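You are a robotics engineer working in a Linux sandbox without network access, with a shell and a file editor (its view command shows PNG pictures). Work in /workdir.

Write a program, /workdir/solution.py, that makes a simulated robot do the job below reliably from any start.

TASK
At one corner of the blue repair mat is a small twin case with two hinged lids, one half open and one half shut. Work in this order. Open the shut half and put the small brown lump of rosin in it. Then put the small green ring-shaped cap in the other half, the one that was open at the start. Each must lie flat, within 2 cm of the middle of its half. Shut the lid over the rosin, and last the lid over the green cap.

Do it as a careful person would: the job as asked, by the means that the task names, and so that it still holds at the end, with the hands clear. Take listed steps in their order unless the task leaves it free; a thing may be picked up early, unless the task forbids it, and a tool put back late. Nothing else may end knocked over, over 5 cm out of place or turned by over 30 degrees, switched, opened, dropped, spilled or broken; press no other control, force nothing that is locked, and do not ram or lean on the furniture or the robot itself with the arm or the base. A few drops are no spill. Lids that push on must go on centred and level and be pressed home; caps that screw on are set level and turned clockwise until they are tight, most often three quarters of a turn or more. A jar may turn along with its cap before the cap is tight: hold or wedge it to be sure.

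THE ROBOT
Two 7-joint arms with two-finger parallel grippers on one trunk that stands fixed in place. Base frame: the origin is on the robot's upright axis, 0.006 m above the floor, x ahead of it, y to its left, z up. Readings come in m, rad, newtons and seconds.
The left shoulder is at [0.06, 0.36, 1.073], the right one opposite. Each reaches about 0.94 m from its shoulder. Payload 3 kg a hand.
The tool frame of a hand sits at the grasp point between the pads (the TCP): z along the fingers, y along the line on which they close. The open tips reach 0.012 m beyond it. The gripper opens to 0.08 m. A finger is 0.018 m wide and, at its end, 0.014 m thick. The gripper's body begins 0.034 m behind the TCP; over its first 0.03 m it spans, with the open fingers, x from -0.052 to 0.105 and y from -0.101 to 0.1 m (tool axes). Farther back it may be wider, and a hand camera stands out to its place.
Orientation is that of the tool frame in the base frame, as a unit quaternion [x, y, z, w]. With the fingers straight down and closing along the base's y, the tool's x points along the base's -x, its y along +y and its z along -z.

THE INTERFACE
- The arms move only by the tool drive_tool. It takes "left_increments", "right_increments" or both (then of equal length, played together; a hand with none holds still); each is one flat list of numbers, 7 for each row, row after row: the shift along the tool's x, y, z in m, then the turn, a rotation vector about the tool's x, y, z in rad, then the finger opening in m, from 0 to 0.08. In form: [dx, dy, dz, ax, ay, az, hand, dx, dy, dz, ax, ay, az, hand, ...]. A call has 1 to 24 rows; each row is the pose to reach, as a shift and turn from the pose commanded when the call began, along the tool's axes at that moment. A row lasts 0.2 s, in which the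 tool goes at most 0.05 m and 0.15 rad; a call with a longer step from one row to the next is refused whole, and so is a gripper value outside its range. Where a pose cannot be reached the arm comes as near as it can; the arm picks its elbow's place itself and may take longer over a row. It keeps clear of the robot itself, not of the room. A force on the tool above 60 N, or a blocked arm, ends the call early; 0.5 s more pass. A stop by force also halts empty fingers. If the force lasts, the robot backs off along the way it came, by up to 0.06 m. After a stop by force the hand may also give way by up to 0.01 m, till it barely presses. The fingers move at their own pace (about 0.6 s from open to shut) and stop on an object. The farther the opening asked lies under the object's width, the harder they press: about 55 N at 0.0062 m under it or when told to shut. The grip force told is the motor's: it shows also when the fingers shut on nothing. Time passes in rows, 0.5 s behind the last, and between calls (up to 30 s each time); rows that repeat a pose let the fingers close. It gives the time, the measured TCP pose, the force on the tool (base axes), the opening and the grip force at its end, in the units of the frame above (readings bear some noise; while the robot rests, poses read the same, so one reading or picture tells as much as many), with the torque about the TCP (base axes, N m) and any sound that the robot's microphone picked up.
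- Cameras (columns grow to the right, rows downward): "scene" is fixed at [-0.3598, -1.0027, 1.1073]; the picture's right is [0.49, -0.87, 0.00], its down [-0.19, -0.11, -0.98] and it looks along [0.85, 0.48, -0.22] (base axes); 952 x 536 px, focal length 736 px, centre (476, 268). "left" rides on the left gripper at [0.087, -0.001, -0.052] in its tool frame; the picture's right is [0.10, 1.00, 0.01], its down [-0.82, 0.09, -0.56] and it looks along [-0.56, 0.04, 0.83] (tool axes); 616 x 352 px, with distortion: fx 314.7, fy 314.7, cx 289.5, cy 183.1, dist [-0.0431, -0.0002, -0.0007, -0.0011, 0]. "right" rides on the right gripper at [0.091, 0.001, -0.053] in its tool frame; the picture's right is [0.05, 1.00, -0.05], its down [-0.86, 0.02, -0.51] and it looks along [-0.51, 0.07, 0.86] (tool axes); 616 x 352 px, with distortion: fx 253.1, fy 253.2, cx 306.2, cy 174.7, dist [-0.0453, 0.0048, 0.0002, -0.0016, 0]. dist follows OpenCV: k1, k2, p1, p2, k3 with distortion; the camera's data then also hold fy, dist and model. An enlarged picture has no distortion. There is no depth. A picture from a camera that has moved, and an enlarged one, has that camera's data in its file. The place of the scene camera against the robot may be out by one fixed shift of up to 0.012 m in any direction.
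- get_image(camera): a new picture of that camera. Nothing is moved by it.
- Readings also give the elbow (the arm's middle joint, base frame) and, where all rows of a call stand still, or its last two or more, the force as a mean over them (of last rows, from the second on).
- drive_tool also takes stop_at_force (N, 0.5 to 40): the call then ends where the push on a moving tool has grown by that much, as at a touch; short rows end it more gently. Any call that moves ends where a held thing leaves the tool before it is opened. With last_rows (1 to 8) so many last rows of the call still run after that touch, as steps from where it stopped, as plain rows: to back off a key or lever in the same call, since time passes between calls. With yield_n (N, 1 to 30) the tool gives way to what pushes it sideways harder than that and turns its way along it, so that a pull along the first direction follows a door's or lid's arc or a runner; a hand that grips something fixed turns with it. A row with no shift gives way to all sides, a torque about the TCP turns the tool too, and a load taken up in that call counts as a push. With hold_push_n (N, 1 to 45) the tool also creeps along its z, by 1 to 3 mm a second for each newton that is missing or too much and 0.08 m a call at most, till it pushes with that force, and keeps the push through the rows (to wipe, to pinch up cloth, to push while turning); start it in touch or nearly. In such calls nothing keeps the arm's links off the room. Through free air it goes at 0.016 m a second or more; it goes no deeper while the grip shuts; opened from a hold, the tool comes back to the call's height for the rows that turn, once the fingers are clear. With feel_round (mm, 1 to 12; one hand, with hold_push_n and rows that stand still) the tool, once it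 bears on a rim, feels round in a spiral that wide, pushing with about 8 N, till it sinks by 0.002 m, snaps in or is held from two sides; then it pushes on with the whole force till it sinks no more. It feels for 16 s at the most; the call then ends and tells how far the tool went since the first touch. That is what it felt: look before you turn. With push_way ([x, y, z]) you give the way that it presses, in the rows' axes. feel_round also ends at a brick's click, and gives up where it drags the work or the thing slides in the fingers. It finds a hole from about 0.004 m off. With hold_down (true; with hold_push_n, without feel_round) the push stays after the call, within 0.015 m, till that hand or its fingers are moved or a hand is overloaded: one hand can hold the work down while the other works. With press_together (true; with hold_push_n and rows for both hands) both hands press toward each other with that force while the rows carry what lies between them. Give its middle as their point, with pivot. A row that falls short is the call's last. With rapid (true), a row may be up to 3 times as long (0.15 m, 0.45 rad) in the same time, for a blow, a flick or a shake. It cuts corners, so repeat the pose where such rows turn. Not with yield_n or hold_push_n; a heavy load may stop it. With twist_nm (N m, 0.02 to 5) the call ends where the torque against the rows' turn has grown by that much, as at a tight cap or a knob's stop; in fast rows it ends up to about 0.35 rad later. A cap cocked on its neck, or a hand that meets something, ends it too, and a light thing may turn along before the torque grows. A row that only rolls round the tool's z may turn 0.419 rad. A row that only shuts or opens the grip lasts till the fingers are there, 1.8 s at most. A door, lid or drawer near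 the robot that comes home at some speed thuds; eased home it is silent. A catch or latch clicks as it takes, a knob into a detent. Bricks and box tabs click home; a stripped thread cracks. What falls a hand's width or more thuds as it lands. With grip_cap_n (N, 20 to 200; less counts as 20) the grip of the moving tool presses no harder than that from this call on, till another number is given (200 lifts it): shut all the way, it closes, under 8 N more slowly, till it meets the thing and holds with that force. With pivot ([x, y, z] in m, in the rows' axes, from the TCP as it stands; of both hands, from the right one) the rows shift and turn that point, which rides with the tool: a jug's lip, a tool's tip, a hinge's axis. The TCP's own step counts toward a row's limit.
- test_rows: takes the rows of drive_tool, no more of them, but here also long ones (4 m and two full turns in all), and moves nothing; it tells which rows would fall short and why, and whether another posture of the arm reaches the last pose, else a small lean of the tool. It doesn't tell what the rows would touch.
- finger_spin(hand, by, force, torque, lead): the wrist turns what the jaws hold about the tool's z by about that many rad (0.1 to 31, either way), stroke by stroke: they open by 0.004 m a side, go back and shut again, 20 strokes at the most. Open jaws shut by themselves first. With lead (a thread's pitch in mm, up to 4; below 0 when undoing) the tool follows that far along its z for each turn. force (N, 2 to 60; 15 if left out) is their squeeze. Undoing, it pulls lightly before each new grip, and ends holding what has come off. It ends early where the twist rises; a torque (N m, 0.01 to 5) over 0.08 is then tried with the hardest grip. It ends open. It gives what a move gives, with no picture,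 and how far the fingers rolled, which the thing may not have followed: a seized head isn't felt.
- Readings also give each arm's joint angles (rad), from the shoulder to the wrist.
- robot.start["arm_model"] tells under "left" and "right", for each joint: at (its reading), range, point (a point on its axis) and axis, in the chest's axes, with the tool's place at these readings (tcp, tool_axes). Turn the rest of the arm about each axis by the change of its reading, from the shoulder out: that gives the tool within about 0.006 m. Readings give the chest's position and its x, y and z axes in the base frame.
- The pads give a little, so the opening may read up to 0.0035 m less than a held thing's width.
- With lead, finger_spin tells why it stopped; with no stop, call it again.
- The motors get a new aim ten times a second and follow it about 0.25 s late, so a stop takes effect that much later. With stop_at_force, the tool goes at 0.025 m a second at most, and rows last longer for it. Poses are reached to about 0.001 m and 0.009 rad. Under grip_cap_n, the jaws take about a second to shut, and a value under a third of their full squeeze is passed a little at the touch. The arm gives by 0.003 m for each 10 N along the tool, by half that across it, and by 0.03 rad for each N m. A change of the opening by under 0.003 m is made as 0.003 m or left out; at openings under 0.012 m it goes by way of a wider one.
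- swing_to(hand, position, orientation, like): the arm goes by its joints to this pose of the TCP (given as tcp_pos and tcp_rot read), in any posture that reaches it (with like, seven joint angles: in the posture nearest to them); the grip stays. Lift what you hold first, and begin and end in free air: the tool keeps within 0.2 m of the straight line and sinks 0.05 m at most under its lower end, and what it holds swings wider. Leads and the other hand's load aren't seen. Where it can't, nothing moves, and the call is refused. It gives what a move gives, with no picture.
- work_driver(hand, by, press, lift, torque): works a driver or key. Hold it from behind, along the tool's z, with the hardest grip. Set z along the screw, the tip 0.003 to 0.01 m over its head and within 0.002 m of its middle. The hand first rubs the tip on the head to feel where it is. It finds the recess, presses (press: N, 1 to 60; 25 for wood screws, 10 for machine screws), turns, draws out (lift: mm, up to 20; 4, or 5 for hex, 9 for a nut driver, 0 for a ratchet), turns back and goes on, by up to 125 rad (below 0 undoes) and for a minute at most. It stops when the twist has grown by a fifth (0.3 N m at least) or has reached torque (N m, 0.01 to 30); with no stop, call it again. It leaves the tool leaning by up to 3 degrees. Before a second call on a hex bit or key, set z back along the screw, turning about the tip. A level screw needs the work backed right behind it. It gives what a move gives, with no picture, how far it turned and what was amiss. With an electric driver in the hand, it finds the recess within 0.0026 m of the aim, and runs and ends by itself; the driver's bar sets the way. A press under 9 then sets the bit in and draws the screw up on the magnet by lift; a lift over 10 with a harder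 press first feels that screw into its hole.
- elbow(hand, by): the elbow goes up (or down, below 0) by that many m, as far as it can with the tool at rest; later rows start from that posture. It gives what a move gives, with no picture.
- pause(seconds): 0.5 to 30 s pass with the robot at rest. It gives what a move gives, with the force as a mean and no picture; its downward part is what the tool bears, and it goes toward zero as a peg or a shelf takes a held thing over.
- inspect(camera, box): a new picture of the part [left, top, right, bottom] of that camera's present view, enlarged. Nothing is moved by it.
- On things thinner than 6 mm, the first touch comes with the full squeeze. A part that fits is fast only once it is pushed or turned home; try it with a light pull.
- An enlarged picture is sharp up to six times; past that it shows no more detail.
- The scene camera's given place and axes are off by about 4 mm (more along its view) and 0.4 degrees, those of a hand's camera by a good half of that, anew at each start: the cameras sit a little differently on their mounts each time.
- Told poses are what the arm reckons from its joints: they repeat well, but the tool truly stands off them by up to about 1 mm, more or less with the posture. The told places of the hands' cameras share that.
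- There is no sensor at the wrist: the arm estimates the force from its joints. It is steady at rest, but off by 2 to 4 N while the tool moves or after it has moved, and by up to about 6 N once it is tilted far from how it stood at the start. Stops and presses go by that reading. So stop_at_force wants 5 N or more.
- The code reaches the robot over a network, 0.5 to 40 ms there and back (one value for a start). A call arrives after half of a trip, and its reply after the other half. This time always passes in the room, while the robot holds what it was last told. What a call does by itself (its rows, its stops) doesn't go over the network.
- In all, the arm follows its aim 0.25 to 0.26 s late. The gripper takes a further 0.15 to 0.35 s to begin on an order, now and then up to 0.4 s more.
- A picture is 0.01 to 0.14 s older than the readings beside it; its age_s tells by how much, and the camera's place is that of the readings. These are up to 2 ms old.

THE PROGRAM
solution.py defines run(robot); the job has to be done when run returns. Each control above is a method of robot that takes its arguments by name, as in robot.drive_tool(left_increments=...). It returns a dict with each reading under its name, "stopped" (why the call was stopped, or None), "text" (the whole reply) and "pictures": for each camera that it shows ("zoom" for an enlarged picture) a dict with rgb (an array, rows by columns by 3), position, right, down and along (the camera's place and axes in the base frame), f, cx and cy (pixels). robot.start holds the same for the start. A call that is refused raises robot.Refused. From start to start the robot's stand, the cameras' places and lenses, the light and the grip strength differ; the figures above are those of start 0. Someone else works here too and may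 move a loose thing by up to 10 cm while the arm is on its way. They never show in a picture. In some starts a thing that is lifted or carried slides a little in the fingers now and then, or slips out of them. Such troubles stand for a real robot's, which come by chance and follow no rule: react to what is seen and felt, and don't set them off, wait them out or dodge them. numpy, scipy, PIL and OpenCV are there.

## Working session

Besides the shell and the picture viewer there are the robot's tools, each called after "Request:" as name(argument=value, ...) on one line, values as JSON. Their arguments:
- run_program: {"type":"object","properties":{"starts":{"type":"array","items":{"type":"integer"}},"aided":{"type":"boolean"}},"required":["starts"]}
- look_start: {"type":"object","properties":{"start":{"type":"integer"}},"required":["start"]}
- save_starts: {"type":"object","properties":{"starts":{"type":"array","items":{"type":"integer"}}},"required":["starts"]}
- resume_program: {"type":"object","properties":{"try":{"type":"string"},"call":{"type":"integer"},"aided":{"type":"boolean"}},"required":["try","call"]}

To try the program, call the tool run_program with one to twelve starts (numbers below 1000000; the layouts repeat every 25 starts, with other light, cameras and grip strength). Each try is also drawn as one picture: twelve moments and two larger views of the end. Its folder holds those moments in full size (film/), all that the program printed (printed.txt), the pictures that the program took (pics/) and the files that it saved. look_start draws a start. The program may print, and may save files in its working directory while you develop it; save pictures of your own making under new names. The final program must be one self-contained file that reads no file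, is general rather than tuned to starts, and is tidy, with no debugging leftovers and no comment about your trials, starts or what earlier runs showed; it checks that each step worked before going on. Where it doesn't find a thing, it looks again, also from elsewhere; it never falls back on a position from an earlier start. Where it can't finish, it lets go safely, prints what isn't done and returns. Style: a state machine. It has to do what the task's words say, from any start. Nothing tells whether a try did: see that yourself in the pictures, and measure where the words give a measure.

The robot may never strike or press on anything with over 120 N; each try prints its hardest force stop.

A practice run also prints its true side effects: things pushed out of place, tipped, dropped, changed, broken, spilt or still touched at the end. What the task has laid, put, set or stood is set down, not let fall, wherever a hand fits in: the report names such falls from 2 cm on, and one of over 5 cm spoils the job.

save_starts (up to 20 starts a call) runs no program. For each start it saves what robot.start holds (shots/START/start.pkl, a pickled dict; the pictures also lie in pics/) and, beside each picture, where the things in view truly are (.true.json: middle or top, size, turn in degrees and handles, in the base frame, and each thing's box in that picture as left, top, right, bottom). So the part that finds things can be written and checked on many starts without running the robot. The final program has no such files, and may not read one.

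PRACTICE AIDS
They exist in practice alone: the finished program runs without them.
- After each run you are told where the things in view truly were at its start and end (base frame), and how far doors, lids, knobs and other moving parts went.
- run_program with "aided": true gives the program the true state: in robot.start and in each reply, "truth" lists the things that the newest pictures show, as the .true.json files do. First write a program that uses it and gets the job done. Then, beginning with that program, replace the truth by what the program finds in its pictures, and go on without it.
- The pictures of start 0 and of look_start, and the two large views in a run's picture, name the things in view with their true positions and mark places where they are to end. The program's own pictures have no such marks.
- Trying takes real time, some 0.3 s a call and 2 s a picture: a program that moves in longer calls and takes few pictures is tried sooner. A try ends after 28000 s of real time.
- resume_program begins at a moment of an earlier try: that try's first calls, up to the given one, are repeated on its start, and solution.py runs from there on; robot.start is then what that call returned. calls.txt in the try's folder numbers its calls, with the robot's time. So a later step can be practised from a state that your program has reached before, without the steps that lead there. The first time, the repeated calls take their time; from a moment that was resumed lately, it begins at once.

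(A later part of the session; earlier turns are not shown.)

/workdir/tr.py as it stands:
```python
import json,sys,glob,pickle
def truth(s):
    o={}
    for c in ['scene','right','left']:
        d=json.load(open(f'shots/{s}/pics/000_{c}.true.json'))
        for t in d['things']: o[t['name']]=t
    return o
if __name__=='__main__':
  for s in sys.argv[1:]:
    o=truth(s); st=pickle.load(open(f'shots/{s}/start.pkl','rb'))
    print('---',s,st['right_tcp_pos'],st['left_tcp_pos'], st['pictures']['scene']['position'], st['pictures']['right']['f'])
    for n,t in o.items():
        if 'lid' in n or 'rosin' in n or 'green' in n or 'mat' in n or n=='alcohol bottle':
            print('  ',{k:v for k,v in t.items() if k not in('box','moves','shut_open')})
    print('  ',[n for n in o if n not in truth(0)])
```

View /workdir/m_right.png

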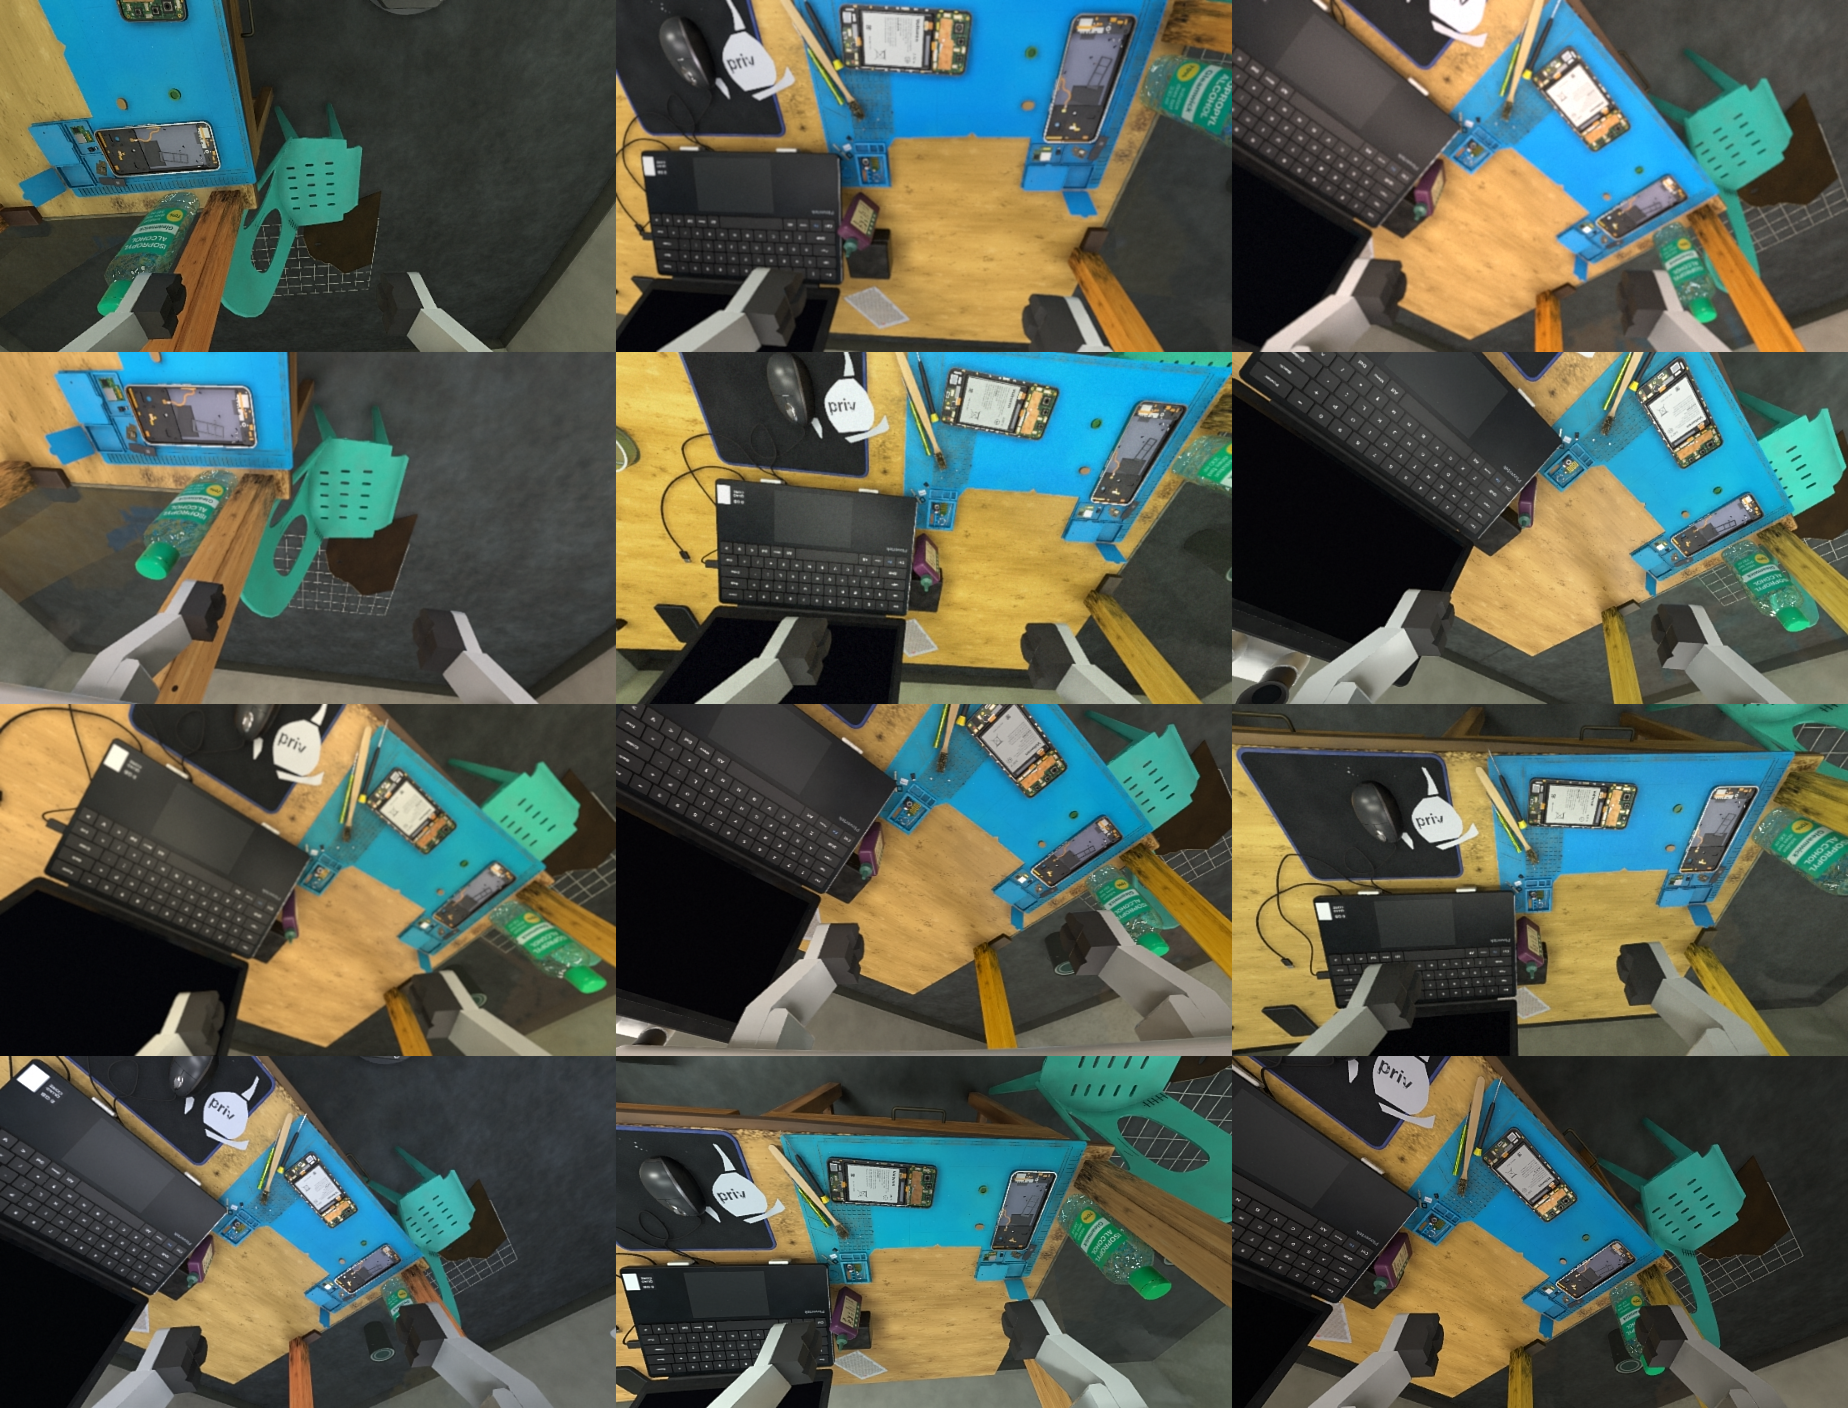

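View /workdir/m_scene.png

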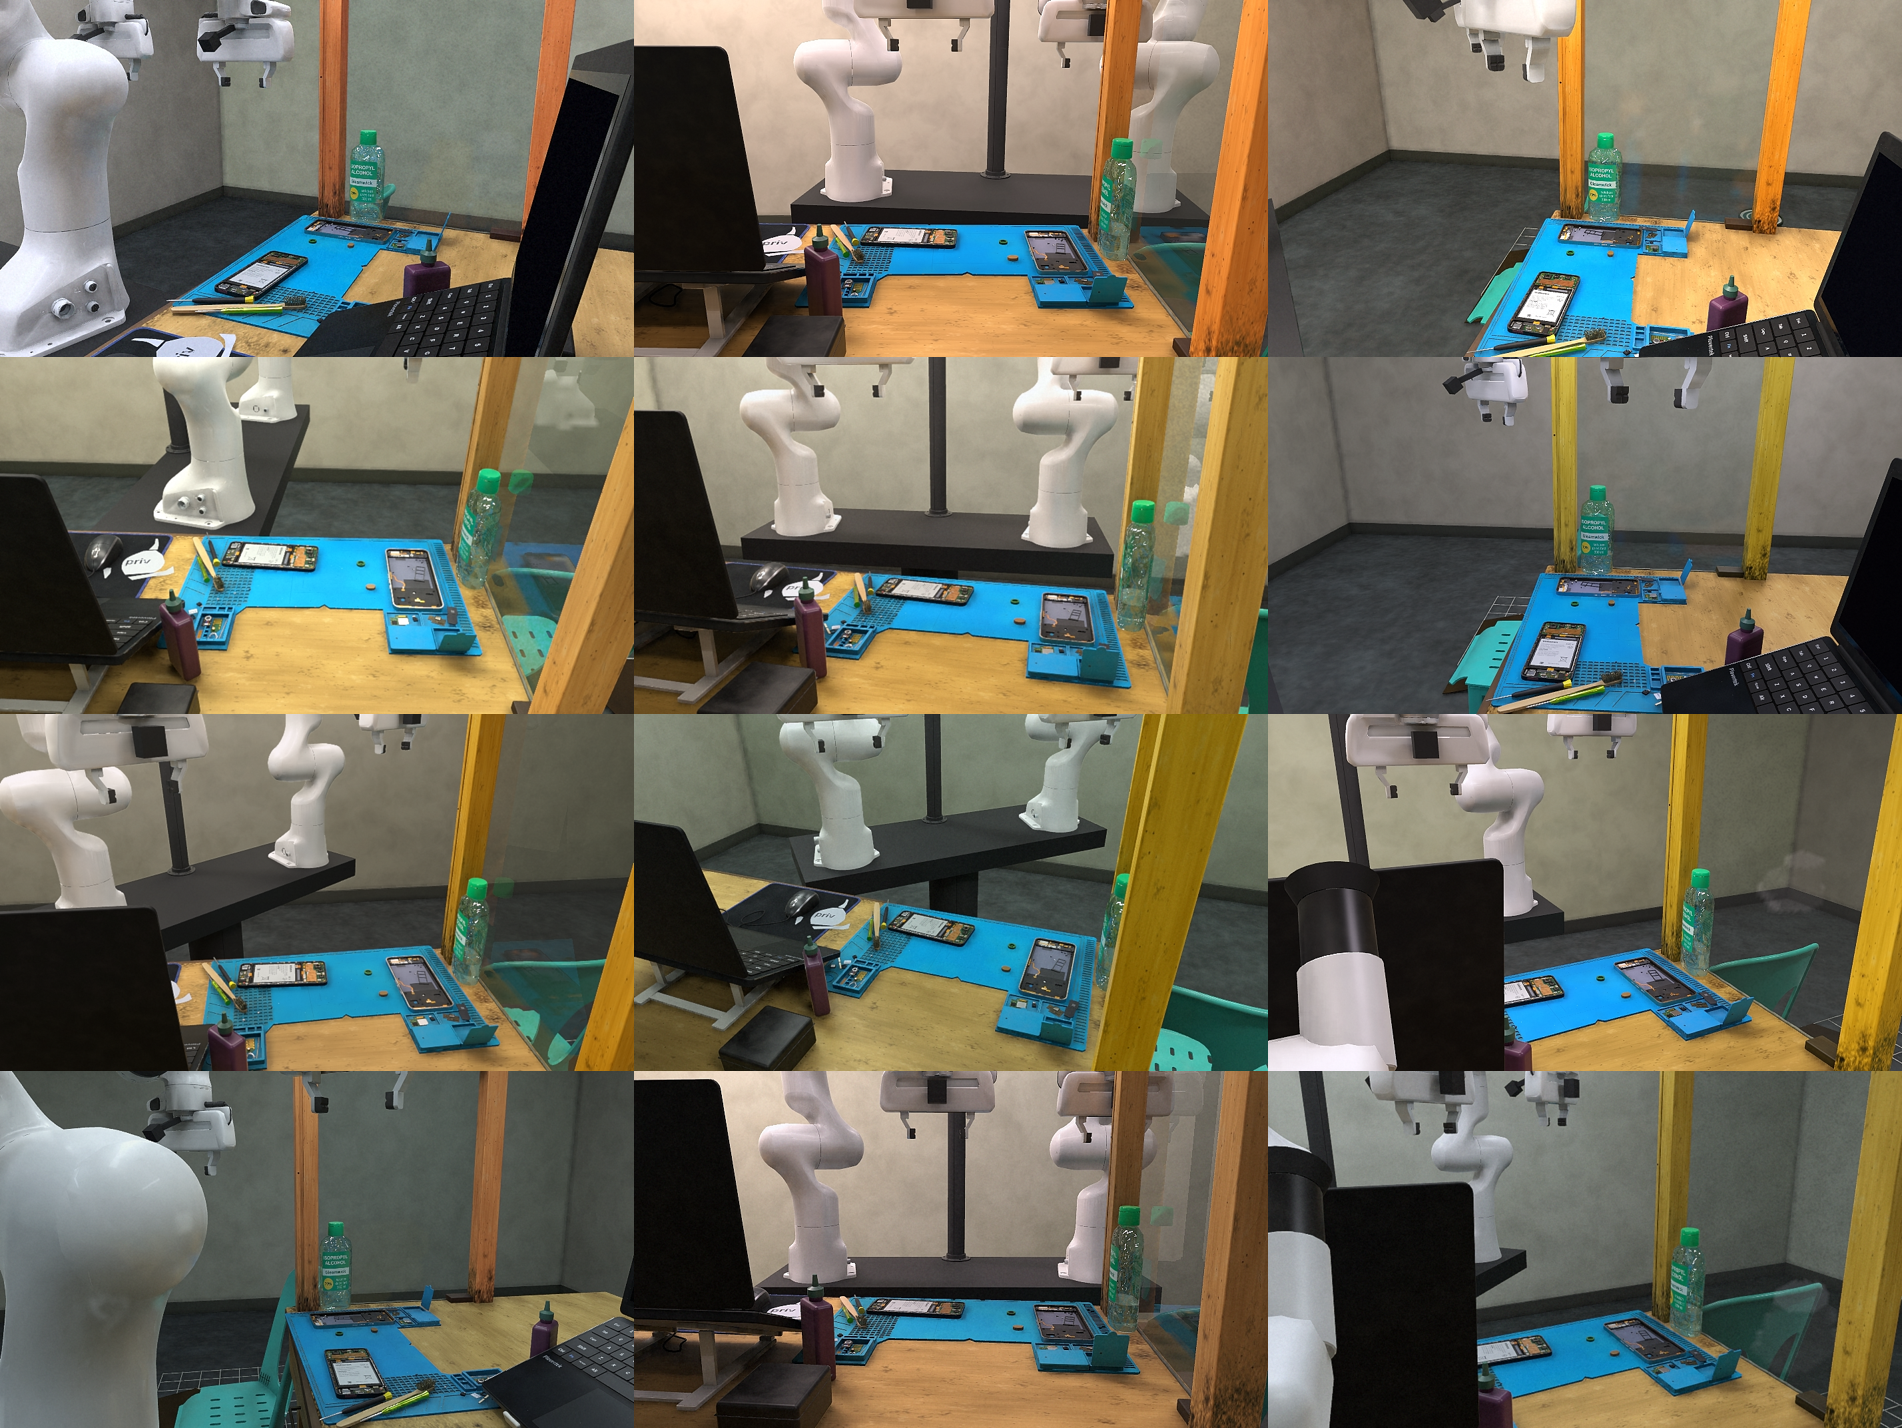

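```bash
cd /workdir; mkdir -p dev; cat > dev/lib0.py <<'E'
import numpy as np, pickle, cv2
from scipy.spatial.transform import Rotation as Rot
np.set_printoptions(precision=4, suppress=True, linewidth=160)
UP=np.array([0,0,1.])
def unit(v):
    v=np.asarray(v,float); return v/np.linalg.norm(v)
def rv(v): return Rot.from_rotvec(np.asarray(v,float)).as_matrix()
def down(yaw):
    return rv([0,0,yaw])@np.diag([-1.,1,-1])
class Arm:
    def __init__(s,robot,side):
        s.robot,s.side=robot,side
        s.take(robot.start); s.cp,s.cR=s.p.copy(),s.R.copy(); s.grip=s.width if s.width>0.07 else s.width
    def take(s,r):
        s.r=r; n=s.side
        s.p=np.array(r[n+'_tcp_pos']); s.R=Rot.from_quat(r[n+'_tcp_rot']).as_matrix()
        s.f=np.array(r[n+'_ft_force']); s.width=r[n+'_gripper_width']; s.q=np.array(r[n+'_joint angles']); s.gf=r[n+'_grip_force']
    def rows(s,poses,**kw):
        for i in range(0,len(poses),24):
            ch=poses[i:i+24]; flat=[]
            for p,R,g in ch:
                flat+=list(s.cR.T@(p-s.cp))+list(Rot.from_matrix(s.cR.T@R).as_rotvec())+[g]
            r=s.robot.drive_tool(**{s.side+'_increments':[float(x) for x in flat]},**kw)
            s.take(r); s.grip=ch[-1][2]
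            if r['stopped']:
                print('STOP',r['stopped']); s.cp,s.cR=s.p.copy(),s.R.copy(); return r
            s.cp,s.cR=np.array(ch[-1][0]),ch[-1][1]
        return r
    def line(s,p,R=None,g=None,step=0.045,turn=0.14,hold=0,**kw):
        R=s.cR if R is None else R; g=s.grip if g is None else g; p=np.array(p,float)
        w=Rot.from_matrix(s.cR.T@R).as_rotvec()
        n=int(max(1,np.ceil(np.linalg.norm(p-s.cp)/step),np.ceil(np.linalg.norm(w)/turn)))
        ps=[(s.cp+(p-s.cp)*k/n,s.cR@rv(w*k/n),g) for k in range(1,n+1)]
        ps+=[ps[-1]]*hold
        r=s.rows(ps,**kw)
        print('t',r['t'],'err mm',(s.p-p)*1000,'rot',Rot.from_matrix(s.R@R.T).as_rotvec(),'f',s.f,'w',s.width,s.gf,'q',s.q)
        return r
def things(r): return {t['name']:t for t in (r['truth']['things'] if isinstance(r['truth'],dict) else r['truth'])}
def proj(c,P):
    d=np.atleast_2d(P)-c['position']; z=d@c['along']; x=d@c['right']/z; y=d@c['down']/z
    if 'dist' in c:
        k1,k2,p1,p2,k3=c['dist']; r2=x*x+y*y; k=1+k1*r2+k2*r2**2+k3*r2**3
        x,y=x*k+2*p1*x*y+p2*(r2+2*x*x),y*k+p1*(r2+2*y*y)+2*p2*x*y
    return np.stack([c['cx']+c['f']*x,c['cy']+c.get('fy',c['f'])*y],-1)
E
cat > dev/e1.py <<'E'
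def run(robot):
    T=things(robot.start); print(T['right screw box lid'],T['rosin lump'])
    a=Arm(robot,'right')
    L,Rr=T['left screw box lid'],T['right screw box lid']
    Y=unit(L['axis']); X=np.cross(Y,UP); O=(np.array(L['pivot'])+Rr['pivot'])/2
    yaw=np.arctan2(X[1],X[0]); F=np.stack([X,Y,UP],1)
    log=[]
    def snap(tag,cam='right',at=(-0.025,0,0),half=0.075):
        r=robot.get_image(camera=cam); c=r['pictures'][cam]
        P=O+F@np.array(at); u,v=proj(c,P)[0]; h=half*c['f']/((P-c['position'])@c['along'])
        H,W=c['rgb'].shape[:2]
        z=robot.inspect(camera=cam,box=[int(max(0,u-h)),int(max(0,v-h*.7)),int(min(W,u+h)),int(min(H,v+h*.7))])
        print(tag,z['text'],{k:(v if k!='rgb' else v.shape) for k,v in z['pictures']['zoom'].items()})
        log.append((tag,c,z['pictures']['zoom'],a.p,a.R))
    snap('scene','scene')
    r=a.line(O+F@[-0.05,-0.06,0.25],down(yaw)); print(r['text'],r.keys(),r['pictures'].keys())
    snap('high')
    a.line(O+F@[-0.025,-0.03,0.22],down(yaw+np.pi/2)); snap('h2')
    a.line(O+F@[-0.025,-0.02,0.08]); snap('h3')
    a.line(O+F@[-0.025,-0.02,0.04],g=0.03); snap('h4'); snap('s4','scene',(-0.025,-0.02,0.06),0.13)
    a.line(O+F@[-0.04,-0.04,0.05],down(yaw+np.pi/4)); snap('h5')
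    a.line(O+F@[-0.06,-0.04,0.03],down(yaw),g=0.08); snap('h6'); snap('h6b',at=(-0.05,-0.027,0),half=0.035)
    a.line(a.cp,g=0.0,hold=4); snap('h7',at=(-0.06,-0.04,0.03),half=0.03);snap('s7','scene',(-0.06,-0.04,0.04),0.06)
    a.line(O+F@[-0.06,-0.04,0.2])
    pickle.dump((O,F,log),open('log.pkl','wb'))
E
cat dev/lib0.py dev/e1.py > solution.py
```

```text
(no output)
```

Request:
run_program(starts=[1], aided=true)

```text
start 1: the program ran to its end; ended at 14 s after 30 calls; force stops 0; side effects: none; picture: runs/002_start1/film.png
truly, at the start (base frame, m): right screw box lid middle [0.639, 0.094, 0.794], turned to -0.0 degrees (shut 0.0, open 110.0); rosin lump middle [0.524, 0.034, 0.791], turned -86.0 degrees; silicone repair mat middle [0.526, -0.048, 0.79], turned -84.0 degrees; green tube cap middle [0.457, 0.019, 0.789], turned 117.0 degrees; left screw box lid middle [0.665, 0.151, 0.816], turned to 110.0 degrees (shut 0.0, open 110.0); alcohol bottle cap middle [0.476, 0.198, 0.964], turned 7.0 degrees; alcohol bottle middle [0.476, 0.198, 0.874], turned 7.0 degrees; nozzle cap middle [0.727, -0.202, 0.901], turned -134.0 degrees; old phone battery middle [0.457, -0.155, 0.793], turned -89.0 degrees; opened phone middle [0.457, -0.144, 0.793], turned -89.0 degrees; bamboo toothbrush middle [0.49, -0.251, 0.795], turned 33.0 degrees; SIM tray middle [0.474, 0.115, 0.79], turned -97.0 degrees; green screwdriver middle [0.495, -0.261, 0.792], turned -150.0 degrees; yellow-capped screwdriver middle [0.444, -0.257, 0.792], turned -153.0 degrees; vibration motor board middle [0.641, -0.2, 0.794], turned 6.0 degrees; front camera module middle [0.601, -0.225, 0.79], turned -36.0 degrees
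truly, at the end (base frame, m): right screw box lid middle [0.639, 0.094, 0.794], turned to -0.0 degrees (shut 0.0, open 110.0); rosin lump middle [0.524, 0.034, 0.791], turned -86.0 degrees; silicone repair mat middle [0.526, -0.048, 0.79], turned -84.0 degrees; green tube cap middle [0.457, 0.019, 0.789], turned 117.0 degrees; left screw box lid middle [0.665, 0.151, 0.816], turned to 110.0 degrees (shut 0.0, open 110.0); alcohol bottle cap middle [0.476, 0.198, 0.964], turned 7.0 degrees; spare logic board middle [0.597, 0.079, 0.789], turned -83.0 degrees; camera module middle [0.59, 0.102, 0.789], turned 104.0 degrees; spare charging board middle [0.59, 0.134, 0.789], turned -108.0 degrees; alcohol bottle middle [0.476, 0.198, 0.874], turned 7.0 degrees; board cover plate middle [0.579, 0.157, 0.791], turned -92.0 degrees; phone back cover middle [0.49, 0.101, 0.791], turned -85.0 degrees; SIM tray middle [0.474, 0.115, 0.79], turned -97.0 degrees; nozzle cap middle [0.727, -0.202, 0.901], turned -134.0 degrees; opened phone middle [0.457, -0.144, 0.793], turned -89.0 degrees; antenna board middle [0.643, -0.186, 0.79], turned 7.0 degrees
truly, parts that move: right screw box lid turns from 0 (shut) to 110 (open) degrees: -0 at the start, -0 to -0 on the way, -0 at the end; left screw box lid turns from 0 (shut) to 110 (open) degrees: 110 at the start, 110 to 110 on the way, 110 at the end; left desk drawer slides from 0 (shut) to 310 (open) mm: 0 at the start, 0 to 0 on the way, 0 at the end
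'cx': 309.4, 'cy': 34.6, 'age_s': 0.027, 'rgb': (353, 616, 3)}
s4 2.61 times; it has an f, cx and cy of its own {'position': array([1.2496, 0.0045, 1.1307]), 'right': array([-0.0941,  0.9956,  0.    ]), 'down': array([ 0.2658,  0.0251, -0.9637]), 'along': array([-0.9594, -0.0907, -0.267 ]), 'f': 1925.2, 'cx': 25.0, 'cy': -44.4, 'age_s': 0.038, 'rgb': (536, 952, 3)}
t 9.0 err mm [ 0.2775 -0.4826  0.1   ] rot [ 0.0035 -0.0028 -0.0017] f [-0.7  0.4  0.7] w 0.0296 0.1 q [ 0.499  0.794  0.202  1.497 -0.188  0.866 -0.12 ]
h5 2.10 times; it has an f, cx and cy of its own {'position': array([0.5728, 0.0108, 0.8925]), 'right': array([-0.8189,  0.5717, -0.0504]), 'down': array([0.4651, 0.7127, 0.5251]), 'along': array([ 0.3362,  0.4066, -0.8496]), 'f': 545.7, 'cx': 244.7, 'cy': -11.2, 'age_s': 0.033, 'rgb': (353, 616, 3)}
t 10.8 err mm [-0.8237 -0.1726  0.3   ] rot [ 0.0001 -0.002  -0.0026] f [-0.7  0.3  0.3] w 0.08 0.0 q [ 0.63   0.768  0.056  1.585 -0.058  0.789  0.614]
h6 2.04 times; it has an f, cx and cy of its own {'position': array([0.5188, 0.0656, 0.8731]), 'right': array([-0.1734,  0.9835, -0.0511]), 'down': array([0.8348, 0.1743, 0.5223]), 'along': array([ 0.5226,  0.0478, -0.8512]), 'f': 529.2, 'cx': 148.1, 'cy': -27.2, 'age_s': 0.042, 'rgb': (353, 616, 3)}
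h6b 3.24 times; it has an f, cx and cy of its own {'position': array([0.5189, 0.0656, 0.8731]), 'right': array([-0.1736,  0.9835, -0.0511]), 'down': array([0.8347, 0.1745, 0.5224]), 'along': array([ 0.5227,  0.048 , -0.8512]), 'f': 840.9, 'cx': 213.3, 'cy': -117.8, 'age_s': 0.029, 'rgb': (353, 616, 3)}
t 12.9 err mm [-0.6237  0.1274  0.2   ] rot [-0.0019 -0.0021 -0.0026] f [-0.1  0.2  0.8] w 0.0 23.4 q [ 0.63   0.77   0.056  1.583 -0.058  0.791  0.614]
h7 3.42 times; it has an f, cx and cy of its own {'position': array([0.5189, 0.0657, 0.873 ]), 'right': array([-0.1739,  0.9834, -0.0514]), 'down': array([0.8348, 0.1749, 0.5221]), 'along': array([ 0.5225,  0.0478, -0.8513]), 'f': 889.1, 'cx': 314.0, 'cy': -253.1, 'age_s': 0.038, 'rgb': (353, 616, 3)}
s7 5.96 times; it has an f, cx and cy of its own {'position': array([1.2496, 0.0045, 1.1307]), 'right': array([-0.0941,  0.9956,  0.    ]), 'down': array([ 0.2658,  0.0251, -0.9637]), 'along': array([-0.9594, -0.0907, -0.267 ]), 'f': 4385.2, 'cx': -366.7, 'cy': -464.5, 'age_s': 0.039, 'rgb': (536, 952, 3)}
t 14.3 err mm [ 0.3763 -0.7726  0.3   ] rot [-0.0019 -0.0021 -0.0026] f [ 0.1 -0.4 -1. ] w 0.0 23.5 q [ 0.62   0.529  0.072  1.52  -0.042  1.093  0.604]
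```

Request:
save_starts(starts=[12,13,14,25,26,31,56])

```text
shots/12: start.pkl, pics/000_scene.true.json, pics/000_right.true.json, pics/000_left.true.json
shots/13: start.pkl, pics/000_scene.true.json, pics/000_right.true.json, pics/000_left.true.json
shots/14: start.pkl, pics/000_scene.true.json, pics/000_right.true.json, pics/000_left.true.json
shots/25: start.pkl, pics/000_scene.true.json, pics/000_right.true.json, pics/000_left.true.json
shots/26: start.pkl, pics/000_scene.true.json, pics/000_right.true.json, pics/000_left.true.json
shots/31: start.pkl, pics/000_scene.true.json, pics/000_right.true.json, pics/000_left.true.json
shots/56: start.pkl, pics/000_scene.true.json, pics/000_right.true.json, pics/000_left.true.json
```

```bash
cd /workdir; python3 tr.py 12 13 14 25 26 31 56 | grep -v "^   \[" | grep -v -e screwdriver -e laptop; ls runs/002_start1 runs/002_start1/pics; head -c 3500 runs/002_start1/printed.txt; cat runs/002_start1/calls.txt | head -8 | cut -c1-300
python3 -c "
from PIL import Image
import pickle
O,F,log=pickle.load(open('runs/002_start1/log.pkl','rb'))
W=Image.new('RGB',(616*3,353*3))
i=0
S=Image.new('RGB',(952*2,536*2));j=0
for tag,c,z,p,R in log:
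    if tag[0]=='h':
        W.paste(Image.fromarray(z['rgb']),(616*(i%3),353*(i//3)));i+=1
    else:
        S.paste(Image.fromarray(z['rgb']),(952*(j%2),536*(j//2)));j+=1
W.save('m1.png');S.save('m2.png')
"
```

```text
--- 12 [0.4698, -0.364, 1.0932] [0.3324, 0.0472, 1.1165] [ 1.1686 -0.7933  1.069 ] 281.8
   {'name': 'right screw box lid', 'centre': [0.858, -0.3, 0.785], 'handles': [[0.838, -0.282, 0.785]], 'axis': [0.67, 0.74, 0.0], 'pivot': [0.875, -0.315, 0.785], 'now': -0.0}
   {'name': 'rosin lump', 'centre': [0.737, -0.255, 0.781], 'size': [0.019, 0.014, 0.006], 'yaw': -134.0, 'tilt': 0, 'foot_top_z': [0.777, 0.784]}
   {'name': 'silicone repair mat', 'centre': [0.677, -0.311, 0.78], 'size': [0.45, 0.3, 0.012], 'yaw': -132.0, 'tilt': 0, 'foot_top_z': [0.774, 0.786]}
   {'name': 'green tube cap', 'centre': [0.679, -0.21, 0.779], 'size': [0.015, 0.015, 0.004], 'yaw': -117.0, 'tilt': 0, 'foot_top_z': [0.777, 0.781]}
   {'name': 'left screw box lid', 'centre': [0.917, -0.281, 0.806], 'handles': [[0.924, -0.287, 0.832]], 'axis': [0.67, 0.74, 0.0], 'pivot': [0.912, -0.276, 0.785], 'now': 110.0}
--- 13 [0.6801, -0.128, 1.1562] [0.3632, 0.1911, 1.1382] [ 1.2856 -0.0186  1.2031] 254.2
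   {'name': 'right screw box lid', 'centre': [0.687, 0.101, 0.787], 'handles': [[0.66, 0.101, 0.788]], 'axis': [-0.03, 1.0, 0.0], 'pivot': [0.71, 0.102, 0.787], 'now': -0.0}
   {'name': 'rosin lump', 'centre': [0.568, 0.049, 0.783], 'size': [0.016, 0.012, 0.006], 'yaw': -90.0, 'tilt': 0, 'foot_top_z': [0.78, 0.787]}
   {'name': 'silicone repair mat', 'centre': [0.564, -0.032, 0.783], 'size': [0.45, 0.3, 0.012], 'yaw': -88.0, 'tilt': 0, 'foot_top_z': [0.777, 0.789]}
   {'name': 'green tube cap', 'centre': [0.503, 0.037, 0.782], 'size': [0.015, 0.015, 0.004], 'yaw': 79.0, 'tilt': 0, 'foot_top_z': [0.78, 0.784]}
   {'name': 'left screw box lid', 'centre': [0.714, 0.156, 0.81], 'handles': [[0.72, 0.156, 0.836]], 'axis': [-0.03, 1.0, 0.0], 'pivot': [0.709, 0.156, 0.787], 'now': 102.9}
   {'name': 'alcohol bottle', 'centre': [0.525, 0.218, 0.867], 'size': [0.073, 0.042, 0.18], 'yaw': -3.0, 'tilt': 0, 'foot_top_z': [0.777, 0.957]}
--- 14 [0.4311, -0.428, 1.0886] [0.4078, 0.0432, 1.079] [ 1.0161 -0.7935  1.2386] 299.8
   {'name': 'right screw box lid', 'centre': [0.767, -0.296, 0.791], 'handles': [[0.747, -0.278, 0.791]], 'axis': [0.68, 0.74, 0.0], 'pivot': [0.784, -0.312, 0.791], 'now': -0.0}
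   {'name': 'rosin lump', 'centre': [0.645, -0.25, 0.787], 'size': [0.019, 0.014, 0.006], 'yaw': -134.0, 'tilt': 0, 'foot_top_z': [0.784, 0.79]}
   {'name': 'silicone repair mat', 'centre': [0.585, -0.305, 0.786], 'size': [0.45, 0.3, 0.012], 'yaw': -133.0, 'tilt': 0, 'foot_top_z': [0.781, 0.792]}
   {'name': 'green tube cap', 'centre': [0.592, -0.205, 0.786], 'size': [0.015, 0.015, 0.004], 'yaw': 35.0, 'tilt': 0, 'foot_top_z': [0.784, 0.788]}
   {'name': 'left screw box lid', 'centre': [0.825, -0.277, 0.813], 'handles': [[0.83, -0.282, 0.839]], 'axis': [0.68, 0.74, 0.0], 'pivot': [0.82, -0.272, 0.791], 'now': 106.1}
--- 25 [0.3375, -0.4365, 1.0783] [0.4078, -0.0448, 1.0914] [ 0.1783 -1.2925  1.1607] 273.7
   {'name': 'right screw box lid', 'centre': [0.47, -0.758, 0.785], 'handles': [[0.467, -0.731, 0.785]], 'axis': [0.99, 0.12, 0.0], 'pivot': [0.473, -0.781, 0.785], 'now': -0.0}
   {'name': 'rosin lump', 'centre': [0.408, -0.644, 0.781], 'size': [0.016, 0.012, 0.006], 'yaw': -175.0, 'tilt': 0, 'foot_top_z': [0.778, 0.784]}
   {'name': 'silicone repair mat', 'centre': [0.326, -0.647, 0.78], 'size': [0.45, 0.3, 0.012], 'yaw': -173.0, 'tilt': 0, 'foot_top_z': [0.774, 0.786]}
   {'name': 'green tube cap', 'centre': [0.394, -0.573, 0.78], 'size': [0.015, 0.015, 0.004], 'yaw': -21.0, 'tilt': 0, 'foot_top_z': [0.778, 0.782]}
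   {'name': 'left screw box lid', 'centre': [0.527, -0.782, 0.807], 'handles': [[0.528, -0.79, 0.832]], 'axis': [0.99, 0.12, 0.0], 'pivot': [0.526, -0.775, 0.785], 'now': 107.2}
   {'name': 'alcohol bottle', 'centre': [0.572, -0.602, 0.864], 'size': [0.073, 0.042, 0.18], 'yaw': -79.0, 'tilt': 0, 'foot_top_z': [0.774, 0.954]}
--- 26 [0.5553, -0.0933, 1.1092] [0.3333, 0.2401, 1.1806] [1.2898 0.1643 1.1264] 272.1
   {'name': 'right screw box lid', 'centre': [0.639, 0.094, 0.794], 'handles': [[0.612, 0.092, 0.795]], 'axis': [-0.1, 0.99, 0.0], 'pivot': [0.662, 0.097, 0.794], 'now': -0.0}
   {'name': 'rosin lump', 'centre': [0.524, 0.034, 0.791], 'size': [0.018, 0.014, 0.006], 'yaw': -86.0, 'tilt': 0, 'foot_top_z': [0.787, 0.794]}
   {'name': 'silicone repair mat', 'centre': [0.526, -0.048, 0.79], 'size': [0.45, 0.3, 0.012], 'yaw': -84.0, 'tilt': 0, 'foot_top_z': [0.784, 0.796]}
   {'name': 'green tube cap', 'centre': [0.457, 0.019, 0.789], 'size': [0.015, 0.015, 0.004], 'yaw': 117.0, 'tilt': 0, 'foot_top_z': [0.787, 0.791]}
   {'name': 'left screw box lid', 'centre': [0.665, 0.151, 0.816], 'handles': [[0.674, 0.152, 0.841]], 'axis': [-0.1, 0.99, 0.0], 'pivot': [0.657, 0.15, 0.794], 'now': 110.0}
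   {'name': 'alcohol bottle', 'centre': [0.476, 0.198, 0.874], 'size': [0.073, 0.042, 0.18], 'yaw': 7.0, 'tilt': 0, 'foot_top_z': [0.784, 0.964]}
--- 31 [0.6059, -0.3413, 1.0759] [0.5022, 0.1503, 1.1248] [ 1.1013 -0.7516  1.1775] 261.2
   {'name': 'right screw box lid', 'centre': [0.873, -0.175, 0.792], 'handles': [[0.852, -0.158, 0.792]], 'axis': [0.62, 0.79, 0.0], 'pivot': [0.891, -0.189, 0.792], 'now': -0.0}
   {'name': 'rosin lump', 'centre': [0.749, -0.139, 0.788], 'size': [0.016, 0.012, 0.006], 'yaw': -130.0, 'tilt': 0, 'foot_top_z': [0.785, 0.791]}
   {'name': 'silicone repair mat', 'centre': [0.693, -0.199, 0.787], 'size': [0.45, 0.3, 0.012], 'yaw': -128.0, 'tilt': 0, 'foot_top_z': [0.781, 0.793]}
   {'name': 'green tube cap', 'centre': [0.686, -0.103, 0.787], 'size': [0.015, 0.015, 0.004], 'yaw': 16.0, 'tilt': 0, 'foot_top_z': [0.785, 0.789]}
   {'name': 'left screw box lid', 'centre': [0.931, -0.152, 0.814], 'handles': [[0.938, -0.158, 0.839]], 'axis': [0.62, 0.79, 0.0], 'pivot': [0.925, -0.147, 0.792], 'now': 110.0}
--- 56 [0.574, -0.3185, 1.1656] [0.5398, 0.173, 1.0938] [ 1.1537 -0.7182  1.2079] 241.1
   {'name': 'right screw box lid', 'centre': [0.873, -0.175, 0.792], 'handles': [[0.852, -0.158, 0.792]], 'axis': [0.62, 0.79, 0.0], 'pivot': [0.891, -0.189, 0.792], 'now': -0.0}
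   {'name': 'rosin lump', 'centre': [0.749, -0.138, 0.788], 'size': [0.016, 0.012, 0.006], 'yaw': -130.0, 'tilt': 0, 'foot_top_z': [0.785, 0.791]}
   {'name': 'silicone repair mat', 'centre': [0.693, -0.198, 0.787], 'size': [0.45, 0.3, 0.012], 'yaw': -128.0, 'tilt': 0, 'foot_top_z': [0.781, 0.793]}
   {'name': 'green tube cap', 'centre': [0.686, -0.103, 0.787], 'size': [0.015, 0.015, 0.004], 'yaw': 16.0, 'tilt': 0, 'foot_top_z': [0.785, 0.789]}
   {'name': 'left screw box lid', 'centre': [0.931, -0.152, 0.814], 'handles': [[0.938, -0.157, 0.839]], 'axis': [0.62, 0.79, 0.0], 'pivot': [0.925, -0.147, 0.792], 'now': 110.0}
runs/002_start1:
calls.txt
film
film.png
log.pkl
pics
printed.txt
solution.py

runs/002_start1/pics:
000_left.json
000_left.png
000_right.json
000_right.png
000_scene.json
000_scene.png
001_scene.json
001_scene.png
002_zoom.json
002_zoom.png
004_right.json
004_right.png
005_zoom.json
005_zoom.png
007_right.json
007_right.png
008_zoom.json
008_zoom.png
011_right.json
011_right.png
012_zoom.json
012_zoom.png
014_right.json
014_right.png
015_zoom.json
015_zoom.png
016_scene.json
016_scene.png
017_zoom.json
017_zoom.png
019_right.json
019_right.png
020_zoom.json
020_zoom.png
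022_right.json
022_right.png
023_zoom.json
023_zoom.png
024_right.json
024_right.png
025_zoom.json
025_zoom.png
028_right.json
028_right.png
029_zoom.json
029_zoom.png
030_scene.json
030_scene.png
031_zoom.json
031_zoom.png
{'name': 'right screw box lid', 'centre': [0.639, 0.094, 0.794], 'handles': [[0.612, 0.092, 0.795]], 'moves': 'turns', 'axis': [-0.1, 0.99, 0.0], 'pivot': [0.662, 0.097, 0.794], 'now': -0.0, 'shut_open': [0.0, 110.0]} {'name': 'rosin lump', 'centre': [0.524, 0.034, 0.791], 'size': [0.018, 0.014, 0.006], 'yaw': -86.0, 'tilt': 0, 'foot_top_z': [0.787, 0.794]}
scene 4.62 times; it has an f, cx and cy of its own {'position': array([1.2496, 0.0045, 1.1307]), 'right': array([-0.0941,  0.9956,  0.    ]), 'down': array([ 0.2658,  0.0251, -0.9637]), 'along': array([-0.9594, -0.0907, -0.267 ]), 'f': 3402.3, 'cx': -404.2, 'cy': -563.7, 'age_s': 0.032, 'rgb': (536, 952, 3)}
t 1.6 err mm [-0.0831 -0.1788  1.1   ] rot [-0.0059 -0.0023  0.0013] f [ 0.1 -1.5  0.4] w 0.08 0.0 q [ 0.517  0.492  0.166  1.452 -0.091  1.208  0.595]
t: 1.6
left_tcp_pos: [0.2866, 0.1733, 1.0896]
left_tcp_rot: [0.0, 1.0, 0.0, 0.0]
left_ft_force: [0.5, -0.4, -0.8]
left_ft_torque: [-0.03, 0.01, -0.01]
left_gripper_width: 0.08
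left_grip_force: 0.1
left_joint angles: [0.569, -0.859, 0.103, 2.754, 0.082, 1.246, 0.609]
left_elbow: [-0.1011, 0.453, 1.3411]
right_tcp_pos: [0.6157, 0.0586, 1.0451]
right_tcp_rot: [-0.051, 0.999, -0.003, 0.001]
right_ft_force: [0.1, -1.5, 0.4]
right_ft_torque: [0.09, -0.04, -0.02]
right_gripper_width: 0.08
right_grip_force: 0.0
right_joint angles: [0.517, 0.492, 0.166, 1.452, -0.091, 1.208, 0.595]
right_elbow: [0.2451, -0.239, 1.3128]
right joints allow a turn about the tool's z of: [1.571, -4.538]
chest position: [-0.0003, -0.0001, 1.073]
chest axes: [[1.0, 0.0, 0.0002], [0.0, 1.0, 0.0003], [-0.0002, -0.0003, 1.0]] dict_keys(['stopped', 'text', 't', 'left_tcp_pos', 'left_tcp_rot', 'left_ft_force', 'left_ft_torque', 'left_gripper_width', 'left_grip_force', 'left_joint angles', 'left_elbow', 'right_tcp_pos', 'right_tcp_rot', 'right_ft_force', 'right_ft_torque', 'right_gripper_width', 'right_grip_force', 'right_joint angles', 'right_elbow', "right joints allow a turn about the tool's z of", 'chest position', 'chest axes', 'truth', 'pictures']) dict_keys([])
high 3.99 times; it has an f, cx and cy of its own {'position': array([0.5314, 0.0464, 1.0937]), 'right': array([-0.1777,  0.9824, -0.0566]), 'down': array([0.8336, 0.1809, 0.522 ]), 'along': array([ 0.5231,  0.0455, -0.8511]), 'f': 1036.1, 'cx': 71.3, 'cy': 367.1, 'age_s': 0.036, 'rgb': (353, 616, 3)}
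t 4.6 err mm [ 0.3585 -0.4394  0.3   ] rot [ 0.0001 -0.0028 -0.0016] f [-0.9 -0.5  0.5] w 0.08 0.1 q [ 0.391  0.677  0.393  1.278 -0.258  1.232 -0.881]
h2 3.74 times; it has an f, cx and cy of its own {'position': array([0.6499, 0.0063, 1.0631]), 'right': array([-0.983 , -0.1756, -0.0546]), 'down': array([-0.178 ,  0.8346,  0.5214]), 'along': array([-0.0459,  0.5222, -0.8516]), 'f': 971.0, 'cx': 277.1, 'cy': 317.6, 'age_s': 0.047, 'rgb': (353, 616, 3)}
t 6.0 err mm [-0.0365  0.0112  0.2   ] rot [ 0.0003 -0.0057  0.0012] f [-0.3 -0.5  1.2] w 0.08 0.0 q [ 0.422  0.85   0.349  1.349 -0.314  0.993 -0.84 ]
h3 2.12 times; it has an f, cx and cy of its own {'position': array([0.649 , 0.0168, 0.9232]), 'right': array([-0.9826, -0.1775, -0.0545]), 'down': array([-0.1796,  0.8345,  0.5209]), 'along': array([-0.047 ,  0.5216, -0.8519]), 'f': 551.6, 'cx': 301.0, 'cy': 103.5, 'age_s': 0.046, 'rgb': (353, 616, 3)}
t 7.3 err mm [-0.3365 -0.1888 -0.1   ] rot [ 0.0001 -0.0028  0.0012] f [ 0.6 -0.9  0.1] w 0.0296 0.0 q [ 0.431  0.911  0.333  1.346 -0.33   0.935 -0.833]
h4 1.84 times; it has an f, cx and cy of its own {'pos1 0.1 s get_image
2 0.1 s inspect
3 1.6 s drive_tool
4 1.6 s get_image
5 1.6 s inspect
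6 4.6 s drive_tool
7 4.6 s get_image
8 4.7 s inspect
```

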